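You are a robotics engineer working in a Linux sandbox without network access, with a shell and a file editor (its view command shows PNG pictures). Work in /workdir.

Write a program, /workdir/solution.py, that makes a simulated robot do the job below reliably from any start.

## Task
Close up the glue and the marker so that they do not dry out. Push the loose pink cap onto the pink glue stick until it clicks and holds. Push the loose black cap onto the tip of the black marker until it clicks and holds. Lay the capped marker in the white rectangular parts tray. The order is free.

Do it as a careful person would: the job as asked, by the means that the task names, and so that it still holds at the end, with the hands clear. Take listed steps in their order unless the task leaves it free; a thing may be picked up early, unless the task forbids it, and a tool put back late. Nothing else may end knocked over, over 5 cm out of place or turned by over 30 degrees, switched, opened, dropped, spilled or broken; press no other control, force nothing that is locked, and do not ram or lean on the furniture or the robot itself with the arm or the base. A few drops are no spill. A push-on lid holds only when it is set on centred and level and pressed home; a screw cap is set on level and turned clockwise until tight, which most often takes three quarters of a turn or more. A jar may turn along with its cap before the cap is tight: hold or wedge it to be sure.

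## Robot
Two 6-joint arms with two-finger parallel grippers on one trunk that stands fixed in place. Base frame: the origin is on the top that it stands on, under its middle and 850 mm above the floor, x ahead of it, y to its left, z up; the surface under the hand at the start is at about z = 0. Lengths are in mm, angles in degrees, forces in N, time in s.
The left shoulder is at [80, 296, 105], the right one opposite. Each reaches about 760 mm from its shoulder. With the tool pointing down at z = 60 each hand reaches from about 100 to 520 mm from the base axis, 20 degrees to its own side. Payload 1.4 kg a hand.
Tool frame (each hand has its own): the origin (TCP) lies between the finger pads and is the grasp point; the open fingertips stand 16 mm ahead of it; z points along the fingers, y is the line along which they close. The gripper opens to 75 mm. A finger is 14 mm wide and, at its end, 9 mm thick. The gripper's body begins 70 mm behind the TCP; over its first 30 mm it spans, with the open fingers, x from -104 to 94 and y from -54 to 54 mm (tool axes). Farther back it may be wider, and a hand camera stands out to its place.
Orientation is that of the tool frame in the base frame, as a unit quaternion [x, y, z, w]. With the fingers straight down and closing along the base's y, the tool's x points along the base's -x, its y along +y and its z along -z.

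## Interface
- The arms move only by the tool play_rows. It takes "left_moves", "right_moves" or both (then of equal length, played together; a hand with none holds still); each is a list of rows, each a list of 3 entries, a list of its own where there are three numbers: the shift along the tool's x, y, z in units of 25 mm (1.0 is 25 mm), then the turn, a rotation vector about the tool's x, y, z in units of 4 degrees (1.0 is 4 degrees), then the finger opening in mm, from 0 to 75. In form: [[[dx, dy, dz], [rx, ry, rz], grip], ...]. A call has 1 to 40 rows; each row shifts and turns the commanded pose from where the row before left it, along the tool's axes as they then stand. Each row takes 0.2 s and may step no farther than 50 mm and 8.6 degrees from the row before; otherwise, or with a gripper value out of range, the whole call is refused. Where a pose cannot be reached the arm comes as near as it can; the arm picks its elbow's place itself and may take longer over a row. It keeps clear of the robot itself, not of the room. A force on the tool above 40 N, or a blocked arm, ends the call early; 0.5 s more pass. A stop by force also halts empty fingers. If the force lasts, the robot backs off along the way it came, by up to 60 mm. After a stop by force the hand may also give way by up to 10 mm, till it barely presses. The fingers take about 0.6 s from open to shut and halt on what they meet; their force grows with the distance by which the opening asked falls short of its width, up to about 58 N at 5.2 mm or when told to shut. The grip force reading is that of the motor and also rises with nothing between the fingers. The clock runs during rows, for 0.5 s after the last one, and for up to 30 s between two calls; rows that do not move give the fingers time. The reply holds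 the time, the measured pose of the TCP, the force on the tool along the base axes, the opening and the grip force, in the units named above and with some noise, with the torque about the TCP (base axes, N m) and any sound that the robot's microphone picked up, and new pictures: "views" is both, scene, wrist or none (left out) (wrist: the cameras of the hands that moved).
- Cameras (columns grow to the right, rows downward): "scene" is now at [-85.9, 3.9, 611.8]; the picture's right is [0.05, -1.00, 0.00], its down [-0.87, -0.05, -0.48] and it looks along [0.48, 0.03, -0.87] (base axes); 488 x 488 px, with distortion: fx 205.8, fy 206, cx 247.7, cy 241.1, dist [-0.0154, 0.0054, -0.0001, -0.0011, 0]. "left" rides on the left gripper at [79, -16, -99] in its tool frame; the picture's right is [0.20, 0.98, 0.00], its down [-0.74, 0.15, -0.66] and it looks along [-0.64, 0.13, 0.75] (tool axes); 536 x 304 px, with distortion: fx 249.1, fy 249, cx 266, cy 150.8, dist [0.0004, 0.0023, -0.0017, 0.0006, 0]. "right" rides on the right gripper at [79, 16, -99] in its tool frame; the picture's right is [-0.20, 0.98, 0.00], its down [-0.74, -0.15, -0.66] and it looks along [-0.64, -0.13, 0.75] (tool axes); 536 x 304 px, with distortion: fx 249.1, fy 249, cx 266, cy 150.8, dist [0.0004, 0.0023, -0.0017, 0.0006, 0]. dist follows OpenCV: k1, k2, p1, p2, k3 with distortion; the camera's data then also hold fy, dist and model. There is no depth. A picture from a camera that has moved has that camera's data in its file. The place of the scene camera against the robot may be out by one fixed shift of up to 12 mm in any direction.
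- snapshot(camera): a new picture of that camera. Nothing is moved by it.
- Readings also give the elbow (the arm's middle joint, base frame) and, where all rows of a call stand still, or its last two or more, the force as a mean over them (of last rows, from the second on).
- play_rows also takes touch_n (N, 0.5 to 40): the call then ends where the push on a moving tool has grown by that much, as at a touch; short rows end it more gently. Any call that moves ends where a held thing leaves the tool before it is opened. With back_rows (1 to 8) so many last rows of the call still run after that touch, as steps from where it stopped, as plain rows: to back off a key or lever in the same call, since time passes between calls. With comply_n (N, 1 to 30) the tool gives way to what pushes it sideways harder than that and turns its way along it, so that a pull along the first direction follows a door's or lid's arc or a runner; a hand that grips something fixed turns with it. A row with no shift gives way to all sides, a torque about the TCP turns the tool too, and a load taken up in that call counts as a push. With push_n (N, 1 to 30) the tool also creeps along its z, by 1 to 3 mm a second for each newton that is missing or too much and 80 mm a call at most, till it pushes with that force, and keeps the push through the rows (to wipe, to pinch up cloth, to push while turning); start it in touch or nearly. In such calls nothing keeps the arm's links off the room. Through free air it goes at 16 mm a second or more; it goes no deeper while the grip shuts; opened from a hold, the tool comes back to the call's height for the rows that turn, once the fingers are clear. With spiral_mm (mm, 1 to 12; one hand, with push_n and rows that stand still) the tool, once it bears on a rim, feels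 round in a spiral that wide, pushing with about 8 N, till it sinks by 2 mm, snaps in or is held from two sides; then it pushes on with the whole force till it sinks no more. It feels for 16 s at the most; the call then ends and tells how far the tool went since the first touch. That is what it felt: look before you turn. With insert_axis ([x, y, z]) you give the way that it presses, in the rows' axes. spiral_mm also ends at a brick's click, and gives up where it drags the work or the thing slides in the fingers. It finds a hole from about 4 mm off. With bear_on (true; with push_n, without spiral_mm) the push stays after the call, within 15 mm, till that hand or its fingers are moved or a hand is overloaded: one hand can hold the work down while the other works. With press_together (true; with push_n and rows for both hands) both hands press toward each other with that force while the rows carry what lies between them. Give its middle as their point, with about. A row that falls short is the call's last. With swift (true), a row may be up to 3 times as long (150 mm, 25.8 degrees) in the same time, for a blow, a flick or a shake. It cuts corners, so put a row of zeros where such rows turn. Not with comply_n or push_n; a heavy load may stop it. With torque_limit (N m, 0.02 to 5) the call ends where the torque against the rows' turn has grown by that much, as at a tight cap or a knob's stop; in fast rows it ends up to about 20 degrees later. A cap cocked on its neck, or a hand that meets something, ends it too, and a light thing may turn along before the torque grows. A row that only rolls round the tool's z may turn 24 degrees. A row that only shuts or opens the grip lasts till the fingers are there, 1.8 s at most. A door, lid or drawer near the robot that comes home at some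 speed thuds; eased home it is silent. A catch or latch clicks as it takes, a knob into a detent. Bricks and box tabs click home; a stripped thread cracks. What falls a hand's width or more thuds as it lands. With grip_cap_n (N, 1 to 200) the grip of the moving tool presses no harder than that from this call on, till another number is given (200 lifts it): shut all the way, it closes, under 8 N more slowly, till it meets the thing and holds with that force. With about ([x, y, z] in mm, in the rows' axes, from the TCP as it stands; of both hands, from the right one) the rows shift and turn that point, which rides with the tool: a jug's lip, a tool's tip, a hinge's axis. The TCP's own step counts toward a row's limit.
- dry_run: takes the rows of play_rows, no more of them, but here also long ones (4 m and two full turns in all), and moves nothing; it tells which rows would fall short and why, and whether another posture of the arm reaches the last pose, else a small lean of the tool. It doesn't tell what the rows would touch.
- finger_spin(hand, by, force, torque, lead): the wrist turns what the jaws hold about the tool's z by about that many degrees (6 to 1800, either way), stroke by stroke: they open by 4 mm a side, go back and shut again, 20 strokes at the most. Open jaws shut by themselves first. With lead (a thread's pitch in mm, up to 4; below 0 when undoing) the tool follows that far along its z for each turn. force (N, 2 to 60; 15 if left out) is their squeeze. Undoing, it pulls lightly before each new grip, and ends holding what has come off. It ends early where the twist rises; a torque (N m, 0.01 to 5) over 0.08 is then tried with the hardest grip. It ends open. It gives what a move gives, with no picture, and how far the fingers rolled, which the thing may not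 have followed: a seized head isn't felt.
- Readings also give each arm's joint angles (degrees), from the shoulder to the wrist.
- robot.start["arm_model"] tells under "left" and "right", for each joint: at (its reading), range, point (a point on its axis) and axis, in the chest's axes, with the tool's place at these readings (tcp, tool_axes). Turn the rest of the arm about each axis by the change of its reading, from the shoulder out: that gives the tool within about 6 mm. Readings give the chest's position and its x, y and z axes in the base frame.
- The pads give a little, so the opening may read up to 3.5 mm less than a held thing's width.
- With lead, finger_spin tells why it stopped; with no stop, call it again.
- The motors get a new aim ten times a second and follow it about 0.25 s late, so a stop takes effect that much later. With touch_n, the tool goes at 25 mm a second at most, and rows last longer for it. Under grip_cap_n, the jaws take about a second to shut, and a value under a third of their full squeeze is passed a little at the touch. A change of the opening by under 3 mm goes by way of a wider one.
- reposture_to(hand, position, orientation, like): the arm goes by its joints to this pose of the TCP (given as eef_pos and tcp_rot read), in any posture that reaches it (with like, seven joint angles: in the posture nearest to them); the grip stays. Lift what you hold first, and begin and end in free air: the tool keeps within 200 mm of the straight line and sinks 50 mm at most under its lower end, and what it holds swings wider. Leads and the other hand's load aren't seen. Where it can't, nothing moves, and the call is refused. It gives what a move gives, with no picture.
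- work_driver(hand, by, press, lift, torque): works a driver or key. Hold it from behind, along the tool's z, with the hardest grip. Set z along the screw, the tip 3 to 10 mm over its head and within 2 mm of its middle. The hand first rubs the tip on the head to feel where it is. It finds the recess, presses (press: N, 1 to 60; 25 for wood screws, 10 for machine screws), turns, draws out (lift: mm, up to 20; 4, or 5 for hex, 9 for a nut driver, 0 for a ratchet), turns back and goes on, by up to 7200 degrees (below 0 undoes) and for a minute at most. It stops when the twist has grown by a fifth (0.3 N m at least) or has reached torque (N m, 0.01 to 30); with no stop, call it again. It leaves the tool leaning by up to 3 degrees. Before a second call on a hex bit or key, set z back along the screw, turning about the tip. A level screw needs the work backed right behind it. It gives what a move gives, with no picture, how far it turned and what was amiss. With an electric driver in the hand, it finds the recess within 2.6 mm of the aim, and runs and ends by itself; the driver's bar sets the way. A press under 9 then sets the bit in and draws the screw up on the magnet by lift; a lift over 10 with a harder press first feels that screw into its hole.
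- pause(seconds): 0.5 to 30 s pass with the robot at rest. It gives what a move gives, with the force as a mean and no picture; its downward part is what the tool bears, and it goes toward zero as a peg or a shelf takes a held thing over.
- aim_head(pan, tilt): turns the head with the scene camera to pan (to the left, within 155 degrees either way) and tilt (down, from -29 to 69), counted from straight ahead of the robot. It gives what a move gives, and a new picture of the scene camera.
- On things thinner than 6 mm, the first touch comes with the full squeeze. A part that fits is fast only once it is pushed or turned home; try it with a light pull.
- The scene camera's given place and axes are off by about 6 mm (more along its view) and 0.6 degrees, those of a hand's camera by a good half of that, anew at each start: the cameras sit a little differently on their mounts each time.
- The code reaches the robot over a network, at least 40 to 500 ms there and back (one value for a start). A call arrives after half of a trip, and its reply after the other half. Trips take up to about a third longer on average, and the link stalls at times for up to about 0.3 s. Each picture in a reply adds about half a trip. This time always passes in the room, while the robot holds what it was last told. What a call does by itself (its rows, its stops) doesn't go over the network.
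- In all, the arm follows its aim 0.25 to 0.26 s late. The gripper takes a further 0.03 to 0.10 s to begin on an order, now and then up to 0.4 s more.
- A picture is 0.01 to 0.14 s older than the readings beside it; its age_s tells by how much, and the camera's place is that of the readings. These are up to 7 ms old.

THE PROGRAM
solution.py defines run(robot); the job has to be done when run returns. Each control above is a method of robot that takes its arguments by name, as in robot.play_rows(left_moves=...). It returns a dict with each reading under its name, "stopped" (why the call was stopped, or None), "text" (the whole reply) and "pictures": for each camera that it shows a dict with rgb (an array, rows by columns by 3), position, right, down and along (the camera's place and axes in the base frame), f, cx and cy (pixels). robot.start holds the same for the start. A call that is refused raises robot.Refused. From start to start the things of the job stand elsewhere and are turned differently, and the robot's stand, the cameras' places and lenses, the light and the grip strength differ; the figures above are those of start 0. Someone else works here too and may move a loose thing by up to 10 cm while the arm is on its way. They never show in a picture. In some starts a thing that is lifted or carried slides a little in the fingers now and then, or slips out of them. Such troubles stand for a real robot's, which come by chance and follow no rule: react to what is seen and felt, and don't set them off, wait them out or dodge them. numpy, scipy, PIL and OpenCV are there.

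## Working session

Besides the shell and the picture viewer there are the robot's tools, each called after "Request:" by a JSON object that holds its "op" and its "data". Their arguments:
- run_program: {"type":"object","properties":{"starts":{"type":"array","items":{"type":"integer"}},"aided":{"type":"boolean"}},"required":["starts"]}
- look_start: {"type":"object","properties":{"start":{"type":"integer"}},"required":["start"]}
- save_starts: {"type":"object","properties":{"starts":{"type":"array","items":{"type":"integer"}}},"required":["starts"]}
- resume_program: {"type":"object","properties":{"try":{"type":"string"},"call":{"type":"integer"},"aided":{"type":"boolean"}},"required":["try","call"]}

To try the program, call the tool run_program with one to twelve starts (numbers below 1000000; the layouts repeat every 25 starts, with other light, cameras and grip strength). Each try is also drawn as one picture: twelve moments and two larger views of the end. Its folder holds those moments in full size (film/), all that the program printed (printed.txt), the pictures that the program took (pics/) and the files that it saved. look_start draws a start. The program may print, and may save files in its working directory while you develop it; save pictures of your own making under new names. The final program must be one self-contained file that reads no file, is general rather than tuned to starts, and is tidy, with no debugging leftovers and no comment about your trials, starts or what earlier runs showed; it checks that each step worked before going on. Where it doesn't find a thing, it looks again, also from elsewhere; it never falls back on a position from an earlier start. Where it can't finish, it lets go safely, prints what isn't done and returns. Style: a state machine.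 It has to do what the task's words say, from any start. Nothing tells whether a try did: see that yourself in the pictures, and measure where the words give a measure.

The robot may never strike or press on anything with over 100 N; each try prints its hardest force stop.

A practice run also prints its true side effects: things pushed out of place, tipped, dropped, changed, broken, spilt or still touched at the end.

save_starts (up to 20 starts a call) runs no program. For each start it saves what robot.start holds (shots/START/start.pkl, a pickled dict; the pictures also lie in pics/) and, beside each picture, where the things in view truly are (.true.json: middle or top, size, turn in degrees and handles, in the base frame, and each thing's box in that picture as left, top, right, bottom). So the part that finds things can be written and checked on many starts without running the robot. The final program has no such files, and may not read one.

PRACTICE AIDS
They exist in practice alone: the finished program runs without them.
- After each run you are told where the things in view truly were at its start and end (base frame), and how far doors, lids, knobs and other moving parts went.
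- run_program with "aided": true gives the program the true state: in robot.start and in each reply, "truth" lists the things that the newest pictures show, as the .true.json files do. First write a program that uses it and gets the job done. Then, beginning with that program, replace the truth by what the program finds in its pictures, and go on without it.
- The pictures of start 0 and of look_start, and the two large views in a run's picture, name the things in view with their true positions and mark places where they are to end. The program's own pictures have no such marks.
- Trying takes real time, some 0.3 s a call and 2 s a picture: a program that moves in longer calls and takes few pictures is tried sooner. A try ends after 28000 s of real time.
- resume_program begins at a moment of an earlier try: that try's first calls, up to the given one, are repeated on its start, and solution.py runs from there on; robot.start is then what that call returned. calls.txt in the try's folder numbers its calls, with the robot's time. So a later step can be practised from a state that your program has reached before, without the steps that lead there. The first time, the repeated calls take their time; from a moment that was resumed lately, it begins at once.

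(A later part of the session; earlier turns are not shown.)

```bash
cd /workdir && ls -la . src dev && wc -l src/*.py && cat src/00_head.py src/10_geometry.py src/20_shapes.py
```

```text
.:
total 72
drwxr-xr-x  8 agent agent  4096 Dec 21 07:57 .
drwxr-xr-x 22 root  root   4096 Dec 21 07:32 ..
drwxr-xr-x  2 agent agent  4096 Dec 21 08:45 dev
drwxr-xr-x  2 agent agent  4096 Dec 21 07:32 pics
drwxr-xr-x 18 agent agent  4096 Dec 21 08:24 runs
drwxr-xr-x 67 agent agent  4096 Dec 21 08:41 shots
-rw-r--r--  1 agent agent 37449 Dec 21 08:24 solution.py
drwxr-xr-x  2 agent agent  4096 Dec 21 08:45 src
drwxr-xr-x  3 agent agent  4096 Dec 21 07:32 start0

dev:
total 116
drwxr-xr-x 2 agent agent 4096 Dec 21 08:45 .
drwxr-xr-x 8 agent agent 4096 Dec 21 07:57 ..
-rw-r--r-- 1 agent agent 1142 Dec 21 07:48 a2.py
-rw-r--r-- 1 agent agent 1146 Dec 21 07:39 base.py
-rw-r--r-- 1 agent agent  215 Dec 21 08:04 build.py
-rw-r--r-- 1 agent agent 1195 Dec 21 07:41 cam.py
-rw-r--r-- 1 agent agent 3063 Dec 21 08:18 dbg.py
-rw-r--r-- 1 agent agent 3112 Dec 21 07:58 dims.py
-rw-r--r-- 1 agent agent 1206 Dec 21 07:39 e1.py
-rw-r--r-- 1 agent agent 1163 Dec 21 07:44 e2.py
-rw-r--r-- 1 agent agent 1278 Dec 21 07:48 e3.py
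-rw-r--r-- 1 agent agent 1891 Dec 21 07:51 e4.py
-rw-r--r-- 1 agent agent 3247 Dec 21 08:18 e5.py
-rw-r--r-- 1 agent agent  842 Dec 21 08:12 e6.py
-rw-r--r-- 1 agent agent 4284 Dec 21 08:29 e7.py
-rw-r--r-- 1 agent agent 1969 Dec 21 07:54 fing.py
-rw-r--r-- 1 agent agent 3544 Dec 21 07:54 fing2.py
-rw-r--r-- 1 agent agent 1658 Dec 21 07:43 kin.py
-rw-r--r-- 1 agent agent  823 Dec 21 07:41 mont.py
-rw-r--r-- 1 agent agent 1363 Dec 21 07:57 t1.py
-rw-r--r-- 1 agent agent 2340 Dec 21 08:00 t2.py
-rw-r--r-- 1 agent agent  818 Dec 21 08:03 t3.py
-rw-r--r-- 1 agent agent  794 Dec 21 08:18 t4.py
-rw-r--r-- 1 agent agent  326 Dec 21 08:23 t5.py
-rw-r--r-- 1 agent agent 1186 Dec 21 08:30 t6.py
-rw-r--r-- 1 agent agent  274 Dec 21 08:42 t7.py
-rw-r--r-- 1 agent agent 1473 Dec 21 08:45 t8.py
-rw-r--r-- 1 agent agent 2299 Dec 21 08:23 tools.py

src:
total 64
drwxr-xr-x 2 agent agent  4096 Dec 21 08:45 .
drwxr-xr-x 8 agent agent  4096 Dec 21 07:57 ..
-rw-r--r-- 1 agent agent   456 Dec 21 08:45 00_head.py
-rw-r--r-- 1 agent agent  2838 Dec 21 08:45 10_geometry.py
-rw-r--r-- 1 agent agent  5738 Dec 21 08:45 20_shapes.py
-rw-r--r-- 1 agent agent 10045 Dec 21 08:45 30_vision.py
-rw-r--r-- 1 agent agent  6703 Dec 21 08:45 35_fit.py
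-rw-r--r-- 1 agent agent  6126 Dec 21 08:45 40_find.py
-rw-r--r-- 1 agent agent  5762 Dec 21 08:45 50_arm.py
-rw-r--r-- 1 agent agent  3068 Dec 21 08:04 55_rig.py
   14 src/00_head.py
  109 src/10_geometry.py
  119 src/20_shapes.py
  202 src/30_vision.py
  135 src/35_fit.py
  110 src/40_find.py
  113 src/50_arm.py
   70 src/55_rig.py
  872 total
"""Cap the glue stick and the marker, and lay the capped marker in the parts tray.

The head camera finds the things. The hand cameras then measure them against the fingers, by
fitting their outlines, and steer each grasp and each cap. Lengths are in mm, angles in degrees.
"""

import itertools

import cv2
import numpy as np
from scipy.ndimage import distance_transform_edt
from scipy.spatial import cKDTree
from scipy.spatial.transform import Rotation

# ---------------------------------------------------------------- geometry
# Poses are 4 x 4 matrices. Most helpers also take stacks of poses, vectors or angles.

X, Y, Z = np.eye(3)
HANDS = ("left", "right")
OTHER = {"left": "right", "right": "left"}
SIDE = {"left": 1.0, "right": -1.0}


def norm(v):
    return np.linalg.norm(v, axis=-1)


def unit(v):
    return v / (norm(v)[..., None] + 1e-12)


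def dot(a, b):
    return (a * b).sum(-1)


def times(numbers, v):
    return np.asarray(numbers, float)[..., None] * v


def across(v, axis):
    """The part of v that is square to a unit axis."""
    return v - times(dot(v, axis), axis)


def turn(rotvec):
    """Rotation matrix of a rotation vector in degrees."""
    rotvec = np.radians(np.asarray(rotvec, float))
    if rotvec.ndim == 1:
        return cv2.Rodrigues(rotvec)[0]
    return Rotation.from_rotvec(rotvec).as_matrix()


def about(axis, degrees):
    return turn(times(degrees, axis))


def turn_vector(rot):
    return Rotation.from_matrix(rot).as_rotvec(degrees=True)


def angle_between(a, b):
    return np.degrees(np.arctan2(norm(np.cross(a, b)), dot(a, b)))


def turn_between(a, b):
    """The shortest rotation that takes direction a to direction b."""
    return about(unit(np.cross(a, b)), angle_between(a, b))


def heading(degrees):
    return times(np.cos(np.radians(degrees)), X) + times(np.sin(np.radians(degrees)), Y)


def bearing(v):
    return np.degrees(np.arctan2(v[..., 1], v[..., 0]))


def frame(rot, pos):
    pose = np.zeros(np.broadcast_shapes(np.shape(rot)[:-2], np.shape(pos)[:-1]) + (4, 4))
    pose[..., :3, :3], pose[..., :3, 3], pose[..., 3, 3] = rot, pos, 1
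    return pose


def offset(shift):
    return frame(np.eye(3), shift)


def axis_frame(axis, pos, toward=(0.1, 0.3, 0.9)):
    """A pose whose z is the given axis and whose x leans to the given side."""
    x = unit(across(np.asarray(toward, float), axis))
    return frame(np.stack([x, np.cross(axis, x), axis], -1), pos)


def inverse(pose):
    return np.linalg.inv(pose)


def carry(pose, points):
    """One point, or a list of points, moved by each pose."""
    points = np.asarray(points, float)
    moved = points @ np.swapaxes(pose[..., :3, :3], -1, -2)
    return moved + (pose[..., :3, 3] if points.ndim == 1 else pose[..., None, :3, 3])


def pinned(rot, point, place):
    """The pose with this rotation that brings one of its points to a place."""
    return frame(rot, place - rot @ np.asarray(point, float))


def shifted(pose, shift):
    return offset(shift) @ pose


def swung(pose, rot, pivot):
    """The pose turned by rot about a point."""
    return pinned(rot, pivot, pivot) @ pose


def between(a, b, share):
    rot = turn(share * turn_vector(b[:3, :3] @ a[:3, :3].T))
    return frame(rot @ a[:3, :3], a[:3, 3] + share * (b[:3, 3] - a[:3, 3]))


# ---------------------------------------------------------------- the things

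# How a surface looks: white or grey, dark, pink, or lighter than what lies beside it.
PLAIN, DARK, PINK, LIGHT = range(4)


class Shape:
    """A round solid: a stack of (start, end, radius, look) along its own z.

    A cap's z runs from its mouth to its closed end, a body's from its foot to its tip.
    """

    def __init__(self, name, *sections):
        self.name = name
        self.sections = sections
        self.length = max(s[1] for s in sections)
        self.radius = max(s[2] for s in sections)

    def outline(self, eye, spacing=2.0):
        """Points, tangents, outward directions and looks of the edges seen from eye."""
        reach, facing = np.hypot(*eye[:2]), np.arctan2(eye[1], eye[0])
        parts = []

        def add(angle, radius, height, out, look):
            angle, height = np.broadcast_arrays(angle, height)
            radial = np.column_stack([np.cos(angle), np.sin(angle), 0 * angle])
            points = radial * radius + np.outer(height, Z)
            if out == 0:
                tangent, outward = np.tile(Z, (len(angle), 1)), radial
            else:
                tangent, outward = np.cross(Z, radial), np.tile(Z * out, (len(angle), 1))
            parts.append((points, tangent, outward, np.full(len(angle), look)))

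        for i, (start, end, radius, look) in enumerate(self.sections):
            half = np.arccos(min(radius / reach, 1.0))
            if end - start > 2.5:
                heights = np.linspace(start + 1, end - 1, max(2, int((end - start) / spacing)))
                for sign in (1, -1):
                    add(facing + sign * half, radius, heights, 0, look)
            for height, out in ((start, -1), (end, 1)):
                beside = self.sections[i + out] if 0 <= i + out < len(self.sections) else None
                arc = np.linspace(-0.85, 0.85, max(3, int(2.6 * radius / spacing)))
                if beside is None or beside[2] < radius - 0.6:
                    if (eye[2] - height) * out > 0:
                        add(facing + np.pi + arc * (np.pi - half), radius, height, out, look)
                    else:
                        add(facing + arc * half, radius, height, out, look)
                elif look != PLAIN and beside[3] != look:
                    add(facing + arc * half, radius, height, out, look)
        return [np.concatenate(column) for column in zip(*parts)]

    def hides(self, eye, points, grow=0.0):
        """Which of the points the solid hides from eye."""
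        ray = eye - points
        a = (ray[:, :2] ** 2).sum(1) + 1e-9
        b = (ray[:, :2] * points[:, :2]).sum(1)
        rise = np.where(np.abs(ray[:, 2]) < 1e-6, 1e-6, ray[:, 2])
        hidden = np.zeros(len(points), bool)
        for start, end, radius, _ in self.sections:
            gap = b * b - a * ((points[:, :2] ** 2).sum(1) - (radius + grow) ** 2)
            root = np.sqrt(np.maximum(gap, 0))
            low, high = np.sort([(start - grow - points[:, 2]) / rise,
                                 (end + grow - points[:, 2]) / rise], axis=0)
            enter = np.maximum(np.maximum((-b - root) / a, low), 0)
            hidden |= (gap > 0) & (enter < np.minimum((-b + root) / a, high))
        return hidden

    def distance(self, points):
        """How far the points are from the solid."""
        radial = np.hypot(points[..., 0], points[..., 1])
        gaps = []
        for start, end, radius, _ in self.sections:
            a, b = radial - radius, np.abs(points[..., 2] - (start + end) / 2) - (end - start) / 2
            gaps.append(np.hypot(a.clip(0), b.clip(0)) + np.maximum(a, b).clip(None, 0))
        return np.min(gaps, axis=0)

    def surface(self):
        """A coarse set of points on the solid."""
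        return np.array([heading(angle) * radius + height * Z
                         for start, end, radius, _ in self.sections
                         for height in np.linspace(start, end, int((end - start) / 15) + 2)
                         for angle in range(0, 360, 90)])


class Tray:
    """A flat open box, with its x along its length and its origin under its middle."""

    name, length = "tray", 12.0
    OUTER, INNER, FLOOR = np.array([75.0, 55.0]), np.array([71.0, 51.0]), 4.0

    def outline(self, _eye):
        """The inner and outer edges of the top of the rim."""
        parts = []
        for (half, out), way, sign in itertools.product(((self.OUTER, 1), (self.INNER, -1)),
                                                        (0, 1), (1, -1)):
            side, along = sign * np.eye(3)[way], np.eye(3)[1 - way]
            for step in np.arange(6 - self.INNER[1 - way], self.INNER[1 - way] - 5, 5):
                parts.append((side * half[way] + along * step + self.length * Z,
                              along, side * out, LIGHT))
        return [np.array(column) for column in zip(*parts)]

    def hides(self, _eye, points, _grow=0.0):
        return np.zeros(len(points), bool)

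    def distance(self, points):
        beyond = np.abs(points) - (*self.OUTER, self.length)
        return norm(beyond.clip(0)) + beyond.max(-1).clip(None, 0)


GLUE = Shape("glue stick", (0, 13, 12.7, DARK), (13, 66.5, 12.5, PLAIN), (66.5, 87.6, 8.9, PLAIN))
GLUE_CAP = Shape("pink cap", (0, 37, 12.35, PINK))
CLOSED_GLUE = Shape("capped glue stick", *GLUE.sections[:2], (66.5, 103.5, 12.35, PINK))
MARKER = Shape("marker", (0, 30.2, 7.7, PLAIN), (30.2, 50.1, 7.8, DARK), (50.1, 93, 7.7, PLAIN),
               (93, 108.1, 3.95, PLAIN), (108.1, 117, 1.8, DARK))
MARKER_CAP = Shape("black cap", (0, 35, 7.6, DARK))
CLOSED_MARKER = Shape("capped marker", *MARKER.sections[:3], (93, 128, 7.6, DARK))
TRAY = Tray()
```

```bash
cd /workdir && cat src/30_vision.py src/35_fit.py
```

```text
# ---------------------------------------------------------------- cameras

# Edges of a finger as (x, distance out from its pad, z) in the tool frame.
FINGER = np.array([[5.42, 0.56, 16.85], [5.42, 2.96, 16.85], [5.97, 7.57, -11.17],
                   [6.66, 22.0, -47.2], [-7.66, 0.56, 18.46], [-59.2, 0.56, -55.0],
                   [7.0, 0.56, -65.0], [7.0, 25.0, -65.0], [-59.2, 12.0, -65.0],
                   [-7.66, 2.96, 18.46]])
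FINGER_EDGES = ((0, 1, 0.5, 0.5, 1), (1, 2, 0.15, 0.9, 10), (2, 3, 0.08, 0.85, 14),
                (4, 0, 0.3, 0.7, 2), (5, 4, 0.45, 0.93, 14))


def finger_corners(opening, side):
    corners = FINGER.copy()
    corners[:, 1] = side * (opening / 2 + corners[:, 1])
    return corners


class View:
    """A picture with its lens. A hand's camera stands at tool @ mount."""

    def __init__(self, picture, hand=None, tool=None, mount=None, opening=None):
        self.rgb = np.asarray(picture["rgb"], np.float32)
        self.size = np.array(self.rgb.shape[1::-1])
        self.focus = np.array([picture["f"], picture.get("fy", picture["f"])], float)
        self.centre = np.array([picture["cx"], picture["cy"]], float)
        self.dist = np.array(picture.get("dist", np.zeros(5)), float)
        u, _, vt = np.linalg.svd(np.column_stack([picture[k] for k in ("right", "down", "along")]))
        self.pose = frame(u @ vt, picture["position"])
        self.hand, self.tool, self.opening = hand, tool, opening
        if hand:
            self.mount = inverse(tool) @ self.pose if mount is None else mount
            self.pose = tool @ self.mount
        self.table = self._table_colour()
        self.even = self.rgb / self.table
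        grey = self.even.mean(2)
        self.layers = {PLAIN: grey, DARK: grey, LIGHT: -grey,
                       PINK: self.even[..., 1] - self.even[..., 0]}

    def _table_colour(self):
        """The commonest light, nearly grey colour."""
        pixels = self.rgb[::4, ::4].reshape(-1, 3)
        pixels = pixels[np.ptp(pixels, axis=1) < 0.3 * pixels.max(1)]
        level = pixels.mean(1)
        return np.median(pixels[level > 0.7 * np.percentile(level, 90)], axis=0) + 1.0

    def project(self, points, pose=None):
        pose = self.pose if pose is None else pose
        seen = (np.asarray(points, float) - pose[:3, 3]) @ pose[:3, :3]
        x, y = np.moveaxis(seen[..., :2] / np.maximum(seen[..., 2:], 5.0), -1, 0).clip(-3, 3)
        k1, k2, p1, p2, k3 = self.dist
        r2 = x * x + y * y
        swell = 1 + r2 * (k1 + r2 * (k2 + r2 * k3))
        bent = np.stack([x * swell + 2 * p1 * x * y + p2 * (r2 + 2 * x * x),
                         y * swell + p1 * (r2 + 2 * y * y) + 2 * p2 * x * y], -1)
        return bent * self.focus + self.centre

    def inside(self, pixels, margin=3):
        return ((pixels > margin) & (pixels < self.size - 1 - margin)).all(-1)

    def normals(self, points, tangents, outward, pose=None):
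        """Pixels of edge points, and the edge's outward normals in the picture."""
        pixels = self.project(points, pose)
        along = unit(self.project(points + 0.1 * tangents, pose) - pixels)
        normal = np.column_stack([along[:, 1], -along[:, 0]])
        out = self.project(points + 0.1 * outward, pose) - pixels
        return pixels, normal * np.where((normal * out).sum(1) < 0, -1, 1)[:, None]

    def covered(self, balls):
        """Mask of the pixels that balls (x, y, z, radius) cover."""
        mask = np.zeros(self.rgb.shape[:2], np.uint8)
        depths = carry(inverse(self.pose), balls[:, :3])[:, 2]
        for (u, v), radius, depth in zip(self.project(balls[:, :3]), balls[:, 3], depths):
            if depth > 20:
                cv2.circle(mask, (int(u), int(v)), int(self.focus[0] * radius / depth + 1), 1, -1)
        return mask > 0


def sample(image, pixels):
    """Bilinear values of an image at an array of pixels."""
    flat = np.asarray(pixels, np.float32).reshape(-1, 2)
    padded = np.resize(flat, (len(flat) // 1024 + 1, 1024, 2))
    values = cv2.remap(image, padded, None, cv2.INTER_LINEAR, borderMode=cv2.BORDER_REPLICATE)
    return values.reshape((-1,) + image.shape[2:])[:len(flat)].reshape(
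        pixels.shape[:-1] + image.shape[2:])


def find_edges(view, pixels, normals, looks, reach):
    """Offsets along the normals to the best edge within reach, and its contrast."""
    steps = np.arange(-reach - 3, reach + 3.01, 0.25)
    sideways = np.column_stack([normals[:, 1], -normals[:, 0]])
    line = pixels[:, None] + normals[:, None] * steps[:, None]
    profile = np.zeros(line.shape[:2])
    for look in np.unique(looks):
        for slide in (-1.0, 0.0, 1.0):
            which = looks == look
            profile[which] += sample(view.layers[look],
                                     line[which] + slide * sideways[which, None]) / 3
    rise, steps = profile[:, 8:] - profile[:, :-8], steps[4:-4]
    strength = np.where((looks == PLAIN)[:, None], np.abs(rise), rise)
    peaks = np.zeros(strength.shape, bool)
    peaks[:, 1:-1] = (strength[:, 1:-1] >= strength[:, 2:]) & (strength[:, 1:-1] > strength[:, :-2])
    merit = np.sqrt(np.clip(strength, 0, 0.4)) * np.exp(-0.5 * (steps / reach) ** 2)
    best = np.argmax(merit * (peaks & (np.abs(steps) <= reach)), axis=1)
    rows = np.arange(len(best))
    contrast = strength[rows, best] * (best > 0)
    rise = rise * np.sign(rise[rows, best])[:, None]
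    weight = np.clip(rise - 0.7 * contrast[:, None], 0, None)
    weight *= np.abs(steps - steps[best][:, None]) <= 1.5
    return (weight * steps).sum(1) / (weight.sum(1) + 1e-9), contrast


def match_outline(view, pixels, normals, looks, reach, swing=0.0, zoom=0.0):
    """The outline shifted (px), turned (degrees) and zoomed to where the picture bears it out."""
    pad = reach + 2
    slopes = {}
    for look in np.unique(looks):
        smooth = cv2.GaussianBlur(view.layers[look], (0, 0), 1.3)
        slopes[look] = [np.pad(cv2.Sobel(smooth, cv2.CV_32F, dx, 1 - dx) / 8, pad) for dx in (1, 0)]
    middle = pixels.mean(0)
    span = np.linalg.norm(pixels - middle, axis=1).max()
    shifts = np.arange(-reach, reach + 1)
    nearness = 1 - 0.1 * (shifts[:, None] ** 2 + shifts ** 2) / reach ** 2

    def spread(limit, step):
        count = int(limit / step + 0.5)
        return np.arange(-count, count + 1) * step

    best = (-1.0, pixels)
    for angle, growth in itertools.product(spread(swing, np.degrees(2.5 / span)),
                                           spread(zoom, max(0.04, 2.5 / span))):
        rot = turn(Z * angle)[:2, :2]
        moved = (pixels - middle) @ rot.T * (1 + growth) + middle
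        score = np.zeros((len(shifts),) * 2, np.float32)
        for (u, v), (nx, ny), look in zip(np.round(moved).astype(int), normals @ rot.T, looks):
            if 0 <= u < view.size[0] and 0 <= v < view.size[1]:
                gx, gy = (s[v + 2:v + 2 * pad - 1, u + 2:u + 2 * pad - 1] for s in slopes[look])
                across = gx * nx + gy * ny
                across = np.abs(across) if look == PLAIN else across
                clean = np.maximum(across - np.abs(gx * ny - gy * nx), 0)
                score += clean / (clean + (0.015 if look in (PLAIN, LIGHT) else 0.03))
        score *= nearness
        row, column = np.unravel_index(score.argmax(), score.shape)
        if score.max() > best[0]:
            best = (score.max(), moved + [shifts[column], shifts[row]])
    return best[1]


def refine(misfit, x, sigma, weights, tolerance):
    """Robust Gauss-Newton steps on misfit(x), with x drawn toward zero by its sigma."""
    for _ in range(3):
        residual = misfit(x)
        slope = np.array([misfit(x + 1e-3 * e) - residual for e in np.eye(len(x))]).T / 1e-3
        w = weights / (1 + (residual / tolerance) ** 2)
        x = x - np.linalg.solve(slope.T @ (slope * w[:, None]) + np.diag(sigma ** -2.0),
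                                slope.T @ (w * residual) + x / sigma ** 2)
    return x


def calibrate_mount(views):
    """Where a hand's camera sits on its tool, from the outline of its own fingers.

    Returns the mount and the share of the outline that was found.
    """
    outlines = []
    for view in views:
        parts = []
        for side in (1, -1):
            corners = finger_corners(view.opening, side)
            for a, b, first, last, count in FINGER_EDGES:
                if a >= 4 and side * view.mount[1, 3] > 0 and view.opening < 45:
                    continue
                edge = corners[b] - corners[a]
                out = Z if a == 0 else side * Y * (1 if a < 4 else -1)
                parts.append((corners[a] + np.linspace(first, last, count)[:, None] * edge,
                              np.tile(unit(edge), (count, 1)), np.tile(out, (count, 1))))
        outlines.append([np.concatenate(column) for column in zip(*parts)])

    def mount(x):
        return frame(turn(x[3:]) @ views[0].mount[:3, :3], views[0].mount[:3, 3] + x[:3])

    x, sigma = np.zeros(6), np.array([3.0, 3.0, 3.0, 0.3, 0.3, 0.3])
    for reach in (None, 6, 3, 2, 2):
        found = []
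        for view, (points, tangents, outward) in zip(views, outlines):
            pixels, normals = view.normals(points, tangents, outward, mount(x))
            looks = np.full(len(points), DARK)
            if reach is None:
                edges, good = match_outline(view, pixels, normals, looks, 22), looks > 0
            else:
                shift, contrast = find_edges(view, pixels, normals, looks, reach)
                edges, good = pixels + normals * shift[:, None], contrast > 0.12
            found.append((view, points, edges, normals, good))

        def misfit(x):
            return np.concatenate([((view.project(points, mount(x)) - edges) * normals).sum(1)
                                   for view, points, edges, normals, _ in found])

        good = np.concatenate([f[4] for f in found])
        x = refine(misfit, x, sigma, good * (0.2 if reach is None else 10.0), (reach or 20) / 4)
    return mount(x), np.mean(good & (np.abs(misfit(x)) < 0.7))


# ---------------------------------------------------------------- fitting things to pictures

ARM_DOUBT = np.array([6.0, 6.0, 6.0, 2.5, 2.5, 2.5])
ON_TABLE = np.array([15.0, 15.0, 0.3, 0.3, 0.3, 10.0])
IN_HAND = np.array([3.0, 0.4, 3.0, 1.0, 6.0, 1.0])


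def erred(tool, error):
    """The true pose of a tool that is off its reading by a shift and a turn."""
    return frame(turn(error[3:]) @ tool[:3, :3], tool[:3, 3] + error[:3])


class Thing:
    """A shape with its pose: in the tool frame of the hand that holds it, or in the base frame."""

    def __init__(self, shape, pose, hand=None):
        self.shape, self.pose, self.hand = shape, pose, hand

    @property
    def axis(self):
        return self.pose[:3, 2]

    @property
    def upright(self):
        return abs(self.axis[2]) > 0.7

    def point(self, height):
        return self.pose[:3, 3] + times(height, self.axis)

    @property
    def middle(self):
        return self.point(self.shape.length / 2)

    def corrected(self, x):
        pivot = np.zeros(3) if self.hand else self.middle
        return Thing(self.shape, shifted(swung(self.pose, turn(x[3:]), pivot), x[:3]), self.hand)


class Fit:
    """Poses of things and of the hands that see them, fitted together to the edges in the views.

    doubt is how far (mm) the things may lie from where they are expected, and errors how far
    each hand was last found from its reading. Afterwards tools are the true tool poses, things
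    the corrected things, placed the same in the base frame, and support[hand, i] the share of
    thing i's visible outline that this hand's view bears out.
    """

    def __init__(self, views, things, doubt, errors, others=()):
        self.views, self.given, self.others = views, things, others
        self.sigma = np.concatenate([ARM_DOUBT] * len(views)
                                    + [IN_HAND if t.hand else ON_TABLE for t in things])
        x = np.concatenate([errors[view.hand] for view in views] + [np.zeros(6)] * len(things))
        pairs = list(itertools.product(range(len(views)), range(len(things))))
        pairs.sort(key=lambda pair: things[pair[1]].hand != views[pair[0]].hand)
        self.found = {}
        for v, t in pairs:
            own = things[t].hand == views[v].hand
            self._gather(x, v, t, doubt=min(doubt, 6) if own else doubt)
            x = refine(self._misfit, x, self.sigma, 0.1 * self._weights(), 3.0)
        for near in (4, 2.5, 1.5, 1.5):
            for v, t in pairs:
                self._gather(x, v, t, near=near)
            x = refine(self._misfit, x, self.sigma, 3.0 * self._weights(), near / 3)
        self.errors = {view.hand: x[6 * v:6 * v + 6] for v, view in enumerate(views)}
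        self.tools, self.things, self.placed = self._unpack(x)
        self.support, self.count = {}, {}
        for (v, t), (points, edges, normals, weights) in self.found.items():
            pixels = views[v].project(carry(self.placed[t].pose, points), self._eye(self.tools, v))
            good = (np.abs(((pixels - edges) * normals).sum(1)) < 0.8) & (weights > 0.2)
            self.support[views[v].hand, t] = good.sum() / max(len(good), 1)
            self.count[views[v].hand, t] = int(good.sum())

    def _unpack(self, x):
        blocks = x.reshape(-1, 6)
        tools = {view.hand: erred(view.tool, block) for view, block in zip(self.views, blocks)}
        things = [t.corrected(b) for t, b in zip(self.given, blocks[len(self.views):])]
        placed = [Thing(t.shape, tools[t.hand] @ t.pose) if t.hand else t for t in things]
        return tools, things, placed

    def _eye(self, tools, v):
        return tools[self.views[v].hand] @ self.views[v].mount

    def _gather(self, x, v, t, near=None, doubt=None):
        """Pair the visible outline of thing t with places in view v, as a whole or edge by edge."""
        tools, _, placed = self._unpack(x)
        view, eye, pose = self.views[v], self._eye(tools, v), placed[t].pose
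        local_eye = carry(inverse(pose), eye[:3, 3])
        points, tangents, outward, looks = placed[t].shape.outline(local_eye)
        world = carry(pose, points)
        pixels, normals = view.normals(world, tangents @ pose[:3, :3].T,
                                       outward @ pose[:3, :3].T, eye)
        hidden = placed[t].shape.hides(local_eye, points, -0.2)
        for other in placed[:t] + placed[t + 1:] + list(self.others):
            back = inverse(other.pose)
            hidden |= other.shape.hides(carry(back, eye[:3, 3]), carry(back, world), 1.0)
        for holder in self.views:
            back = inverse(tools[holder.hand])
            hidden |= fingers_hide(holder.opening, carry(back, eye[:3, 3]), carry(back, world))
        keep = ~hidden & view.inside(pixels)
        points, pixels, normals, looks = points[keep], pixels[keep], normals[keep], looks[keep]
        if len(points) < 4:
            self.found[v, t] = (points, pixels, normals, np.zeros(len(points)))
        elif doubt:
            share = doubt / np.linalg.norm(placed[t].middle - eye[:3, 3])
            swing = 2 + doubt / (8 if placed[t].upright else 2)
            edges = match_outline(view, pixels, normals, looks,
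                                  int(min(3 + share * view.focus[0], 70)), swing, 0.7 * share)
            self.found[v, t] = (points, edges, normals, np.ones(len(points)))
        else:
            shift, contrast = find_edges(view, pixels, normals, looks, near)
            floor = np.where(np.isin(looks, (PLAIN, LIGHT)), 0.05, 0.12)
            self.found[v, t] = (points, pixels + normals * shift[:, None], normals,
                                np.clip(contrast, 0, None) ** 2 / (contrast ** 2 + floor ** 2))

    def _weights(self):
        return np.concatenate([found[3] for found in self.found.values()])

    def _misfit(self, x):
        tools, _, placed = self._unpack(x)
        return np.concatenate([
            ((self.views[v].project(carry(placed[t].pose, points), self._eye(tools, v)) - edges)
             * normals).sum(1) for (v, t), (points, edges, normals, _) in self.found.items()])


def fingers_hide(opening, eye, points, grow=1.0):
    """Which of the points the fingers hide from eye; all in the tool frame."""
    share = np.linspace(0, 1, 60) ** 1.5
    x, y, z = np.moveaxis(points[:, None] + share[:, None] * (eye - points)[:, None], -1, 0)
    out = np.abs(y) - opening / 2
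    finger = ((z < 18 + grow) & (z > -65) & (x < 7 + grow) & (x > -8 - grow + 0.7 * (z - 18))
              & (out > 0.5 - grow) & (out < np.interp(z, (-50, -11, 18), (25, 7.6, 3)) + grow))
    body = (z <= -58) & (z > -170) & (x < 10) & (x > -100) & (np.abs(y) < 56)
    return (finger | body).any(1)
```

```bash
cd /workdir && cat src/40_find.py src/50_arm.py src/55_rig.py
```

```text
# ---------------------------------------------------------------- finding things on the table

CELL = 3.0
GROUND = np.stack(np.meshgrid(np.arange(30, 700, CELL), np.arange(-480, 480, CELL), [8.0],
                              indexing="ij"), -1)[:, :, 0]
COLOUR = {PLAIN: (1.0, 1.0, 1.0), DARK: (0.2, 0.2, 0.2), PINK: (1.3, 0.38, 0.6)}


def unlike(seen, expected):
    """From 0 to 1, how much two colours differ; both are relative to the table's."""
    red, green, blue = np.moveaxis(seen - expected, -1, 0)
    return np.minimum(np.sqrt(((red + green + blue) / 1.2) ** 2 + ((red - green) / 0.7) ** 2
                              + ((blue - green) / 0.28) ** 2), 1.0)


class Sight:
    """A picture of the table, searched for things. hidden marks the pixels that show the robot."""

    def __init__(self, view, hidden):
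        self.view, self.eye = view, view.pose[:3, 3]
        pixels = view.project(GROUND)
        self.open = view.inside(pixels) & (sample(hidden.astype(np.float32), pixels) < 0.5)
        plan = sample(view.even, pixels)
        table = self.open & (plan.mean(2) > 0.6) & (np.ptp(plan, axis=2) < 0.2)
        weight = table[..., None].astype(np.float32)
        self.level = ((cv2.blur(plan * weight, (61, 61)) + 0.02)
                      / (cv2.blur(weight, (61, 61))[..., None] + 0.02))
        self.plan = plan / self.level

    def find(self, shape):
        """Likely poses of a shape as (merit, thing), the best first; a merit of 1 is perfect."""
        if shape is TRAY:
            return self._find_tray()
        start, end, _, look = max((s for s in shape.sections if s[3] != PLAIN),
                                  key=lambda s: (s[3] == PINK, s[1] - s[0]))
        key = (start + end) / 2
        found = []
        for cell in self._blobs(look):
            for upright in (True, False):
                height = key if upright else shape.radius
                ray = GROUND[cell] - self.eye
                place = self.eye + ray * (height - self.eye[2]) / ray[2]
                best = np.zeros(3)
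                for shifts, yaws in (((-4, 0, 4), np.arange(0, 360, 8)), ((-4, -2, 0, 2, 4), (-3, 0, 3))):
                    trials = best + list(itertools.product(shifts, shifts, [0] if upright else yaws))
                    axes = np.tile(Z, (len(trials), 1)) if upright else heading(trials[:, 2])
                    feet = place + trials * (1, 1, 0) - key * axes
                    merit = self._merit(shape, feet, axes, self.level[cell])
                    i = merit.argmax()
                    best = trials[i]
                found.append((merit[i], Thing(shape, axis_frame(axes[i], feet[i]))))
        return sorted(found, key=lambda entry: -entry[0])

    def _blobs(self, look):
        """Cells at the middle of small dark or pink patches."""
        red, green, blue = np.moveaxis(self.plan, -1, 0)
        if look == PINK:
            mark = np.minimum(red - green, 4 * (blue - green)).clip(0, 1)
        else:
            mark = (1 - self.plan.max(2)).clip(0, 1)
        near = cv2.GaussianBlur(mark, (0, 0), 1.8)
        far = cv2.GaussianBlur(mark, (0, 0), 7)
        peak = (near - far) * self.open * (far < 0.4)
        cells = np.argwhere((peak >= cv2.dilate(peak, np.ones((5, 5)))) & (peak > 0.1))
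        return sorted(map(tuple, cells), key=lambda cell: far[cell] - peak[cell])[:30]

    def _merit(self, shape, feet, axes, level):
        """How well the colours on and round the shape fit, for each foot and axis."""
        ray = unit(self.eye - feet - shape.length / 2 * axes)
        front = unit(across(ray, axes))
        side = np.cross(axes, front)
        on, expected, weights, beside = [], [], [], []
        for start, end, radius, look in shape.sections:
            count = int((end - start) / 8) + 1
            for height in start + (np.arange(count) + 0.5) * (end - start) / count:
                centre = feet + height * axes
                beside += [centre + sign * (radius + 6) * side for sign in (1, -1)]
                for angle in np.radians((-45, 0, 45) if radius > 5 else (0,)):
                    normal = front * np.cos(angle) + side * np.sin(angle)
                    shade = np.interp(normal[:, 2], (-1, 0, 1), (0.3, 0.68, 1.1))
                    on.append(centre + radius * normal)
                    expected.append(times(shade ** (0.5 if look == PINK else 1), np.array(COLOUR[look])))
                    weights.append(count ** -0.5)
        onward, facing = unit(across(axes, ray)), np.abs(dot(axes, ray))
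        for height, sign, section in ((0, -1, 0), (shape.length, 1, -1)):
            reach = sign * (6 + facing * shape.sections[section][2])
            beside += [feet + height * axes + times(reach, onward) + slide * side for slide in (-4, 4)]
        on, beside = (sample(self.view.even, self.view.project(p)) / level for p in (on, beside))
        expected, weights = np.array(expected), np.array(weights)
        gain = weights @ (unlike(on, 1.0) - unlike(on, expected)) / (weights @ unlike(expected, 1.0))
        return gain - (unlike(beside, 0.97) ** 2).mean(0)

    def _find_tray(self):
        """The tray shows as a thin dark rectangle round a light floor."""
        grey = self.plan.mean(2)
        lines = cv2.morphologyEx(grey, cv2.MORPH_BLACKHAT, np.ones((5, 5))).clip(0, 0.2) * 5
        floor = ((grey > 0.97) & (np.ptp(self.plan, axis=2) < 0.2)).astype(np.float32)
        cells = (np.indices((67, 67, 1)).transpose(1, 2, 3, 0)[:, :, 0] - (33, 33, 0)) * CELL
        best = (-1.0, None)
        for yaw in range(0, 180, 3):
            beyond = (np.abs(cells @ about(Z, yaw))[..., :2] - (Tray.OUTER + Tray.INNER) / 2).max(2)
            rim, inside = np.exp(-0.5 * (beyond / 2.5) ** 2), 1.0 * (beyond < -8)
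            merit = (cv2.filter2D(lines * self.open, -1, rim / rim.sum())
                     * cv2.filter2D(floor, -1, inside / inside.sum()))
            cell = np.unravel_index(merit.argmax(), merit.shape)
            if merit[cell] > best[0]:
                best = (merit[cell], Thing(TRAY, frame(about(Z, yaw), GROUND[cell] * (1, 1, 0))))
        return [best]


# ---------------------------------------------------------------- arms

DOWN = np.diag([-1.0, 1.0, -1.0])
STIFFNESS = np.array([300.0, 300.0, 300.0, 22.0, 12.0, 12.0])  # of the joints, N m per radian


def attitude(yaw, pitch=0.0, lean=0.0):
    """Fingers down, camera at the back as seen along yaw; pitch tips the fingers forward."""
    return about(Z, yaw) @ about(-Y, pitch) @ about(X, lean) @ DOWN


def spin(axis, radians):
    return Rotation.from_rotvec(np.outer(radians, axis))


def angle_about(axis, a, b):
    return np.arctan2(np.cross(a, b) @ axis, dot(a, b) - (a @ axis) * (b @ axis))


def with_radius(points, radius):
    return np.concatenate([points, np.full(np.shape(points)[:-1] + (1,), radius)], -1)


class Chain:
    """Kinematics of one arm: a base joint, three parallel joints, a tilt and a roll."""

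    def __init__(self, model, chest):
        used = [i for i, (low, high) in enumerate(model["range"]) if high > low]
        self.zero = np.array(model["at"], float)[used]
        self.range = np.array(model["range"], float)[used]
        self.points = np.array(model["point"], float)[used] + chest
        self.axes = unit(np.array(model["axis"], float)[used])
        u, _, vt = np.linalg.svd(np.array(model["tool_axes"], float).T)
        self.home = frame(u @ vt, np.array(model["tcp"]) + chest)
        self.base = self.points[0] * (1, 1, 0)

    def _moves(self, angles):
        """How each link has moved from where the model shows it."""
        moves = [np.eye(4)]
        for point, axis, angle in zip(self.points, self.axes, np.transpose(angles - self.zero)):
            moves.append(moves[-1] @ pinned(about(axis, angle), point, point))
        return moves[1:]

    def pose(self, angles):
        return self._moves(angles)[-1] @ self.home

    def balls(self, angles):
        """Balls (x, y, z, radius) that fill the upper arm, the forearm and the wrist."""
        _, shoulder, elbow, wrist, tilt, _ = map(carry, self._moves(angles), self.points)
        centres = [a + share * (b - a) for a, b in ((shoulder, elbow), (elbow, wrist))
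                   for share in (0.25, 0.5, 0.75, 1.0)]
        return with_radius(np.stack(centres + [tilt], -2), 52.0)

    def braced(self, pose, point, force):
        """The command under which the soft joints stay at pose and push with a force (N).

        The force and the point where it acts are given in the tool frame.
        """
        angles = self.solve(pose)[0][0]
        place, push = carry(pose, point), pose[:3, :3] @ force
        torques = [np.cross(move[:3, :3] @ axis, (place - carry(move, at)) / 1000) @ push
                   for move, axis, at in zip(self._moves(angles), self.axes, self.points)]
        return pose @ inverse(self.pose(angles)) @ self.pose(angles + np.degrees(torques / STIFFNESS))

    def solve(self, poses):
        """Joint angles for each pose, and the degrees left to the nearest joint limit."""
        move = np.reshape(poses, (-1, 4, 4)) @ inverse(self.home)
        base, shoulder, elbow, wrist, tilt_point, roll_point = self.points
        up, side, _, _, tilt_axis, roll_axis = self.axes
        cross = roll_point + roll_axis * ((tilt_point - roll_point) @ roll_axis)
        goal = carry(move, cross)
        swing = angle_about(up, cross - base, goal - base)
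        goal = spin(up, -swing).apply(goal - base) + base
        rest = spin(up, -swing) * Rotation.from_matrix(move[:, :3, :3])
        pointing = rest.apply(roll_axis)
        sense = np.sign(np.cross(tilt_axis, roll_axis) @ side)
        tilt = sense * (np.arcsin((pointing @ side).clip(-1, 1)) - np.arcsin(roll_axis @ side))
        pitch = angle_about(side, spin(tilt_axis, tilt).apply(roll_axis), pointing)
        roll = angle_about(roll_axis, side,
                           (spin(tilt_axis, -tilt) * spin(side, -pitch) * rest).apply(side))
        span = goal - spin(side, pitch).apply(cross - wrist) - shoulder
        upper, fore = elbow - shoulder, wrist - elbow
        cosine = (dot(span, span) - upper @ upper - fore @ fore) / (2 * norm(upper) * norm(fore))
        bent = angle_about(side, upper, fore)
        bend = np.sign(bent) * np.arccos(cosine.clip(-1, 1)) - bent
        lift = angle_about(side, upper + spin(side, bend).apply(fore), span)
        angles = self.zero + np.degrees([swing, lift, bend, pitch - lift - bend, tilt, roll]).T
        middle = self.range.mean(1)
        angles = (angles - middle + 180) % 360 - 180 + middle
        room = np.minimum(angles - self.range[:, 0], self.range[:, 1] - angles).min(1)
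        straight = np.degrees(np.arccos(cosine.clip(-1, 1))) - 60 * (cosine - 1).clip(0)
        return angles, np.minimum(room, straight - 15)


def hand_points(hand, opening):
    """Points on the outside of a hand, in its tool frame."""
    points = []
    for z in (17, 10, 2, -8, -20, -34, -48, -62):
        far = np.interp(z, (-62, -45, -20, 17), (-100, -60, -34, -8))
        thick = np.interp(z, (-50, -11, 17), (25, 9, 5))
        for x in np.linspace(7, far, int((7 - far) / 16) + 2):
            out = opening / 2 + thick * (1 if z > -12 else max(0.4, 1 + x / 100))
            points += [(x, s * y, z) for s in (1, -1) for y in (opening / 2, out)]
    points += itertools.product(np.linspace(-104, 12, 7), np.linspace(-54, 54, 7), [-66])
    points += itertools.product(np.linspace(-104, 12, 4), np.linspace(-54, 54, 4), [-95])
    for x, y, z in itertools.product((62, 79, 96), (-18, 0, 18), (-84, -118)):
        points.append((x, y - 16 * SIDE[hand], z))
    points += [(x, -16 * SIDE[hand], -122) for x in (0, 20, 40)]
    for angle, z in itertools.product(range(0, 360, 45), (-125, -160, -195)):
        points.append(heading(angle) * 36 + (-44, 0, z))
    return np.array(points, float)


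def line(start, goal, step=40.0, sweep=7.0):
    """Poses in even steps along the straight way from start to goal."""
    count = max(np.linalg.norm(goal[:3, 3] - start[:3, 3]) / step,
                np.linalg.norm(turn_vector(goal[:3, :3] @ start[:3, :3].T)) / sweep)
    count = int(count) + 1
    return [between(start, goal, (i + 1) / count) for i in range(count)]


class Rig:
    """The robot's arms and cameras, with what was last asked of them and last read."""

    def __init__(self, robot):
        self.robot, self.reply = robot, robot.start
        chest = np.array(robot.start["chest position"], float)
        self.chains = {hand: Chain(robot.start["arm_model"][hand], chest) for hand in HANDS}
        self.command = {hand: self.tool(hand) for hand in HANDS}
        self.grip = {hand: min(self.opening(hand), 75.0) for hand in HANDS}
        self.mounts = dict.fromkeys(HANDS)
        self.errors = {hand: np.zeros(6) for hand in HANDS}

    def tool(self, hand):
        return frame(Rotation.from_quat(self.reply[hand + "_tcp_rot"]).as_matrix(),
                     self.reply[hand + "_eef_pos"])

    def true_tool(self, hand):
        return erred(self.tool(hand), self.errors[hand])

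    def opening(self, hand):
        return float(self.reply[hand + "_opening"])

    def force(self, hand):
        return np.array(self.reply[hand + "_wrist_force"], float)

    def view(self, camera):
        picture = self.robot.snapshot(camera=camera)["pictures"][camera]
        if camera not in HANDS:
            return View(picture)
        return View(picture, camera, self.tool(camera), self.mounts[camera], self.opening(camera))

    def play(self, paths, grips=None, **options):
        """Lead each hand through its poses. Returns whether the call ran to its end."""
        self.grip.update(grips or {})
        count = max(len(path) for path in paths.values())
        for first in range(0, count, 40):
            moves = {hand + "_moves": [self._row(hand, path[min(i, len(path) - 1)])
                                       for i in range(first, min(first + 40, count))]
                     for hand, path in paths.items()}
            self.reply = self.robot.play_rows(**moves, **options)
            if self.reply["stopped"]:
                self.command.update({hand: self.tool(hand) for hand in paths})
                return False
        return True

    def _row(self, hand, pose):
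        step = inverse(self.command[hand]) @ pose
        self.command[hand] = pose
        return [(step[:3, 3] / 25).tolist(), (turn_vector(step[:3, :3]) / 4).tolist(),
                float(self.grip[hand])]

    def move(self, hand, goal, step=40.0, **options):
        return self.play({hand: line(self.command[hand], goal, step)}, **options)

    def set_grip(self, hand, opening, **options):
        return self.play({hand: [self.command[hand]]}, {hand: opening}, **options)

    def aimed(self, hand, goal):
        """The command that brings the true tool to goal."""
        return self.command[hand] @ inverse(self.true_tool(hand)) @ goal
```

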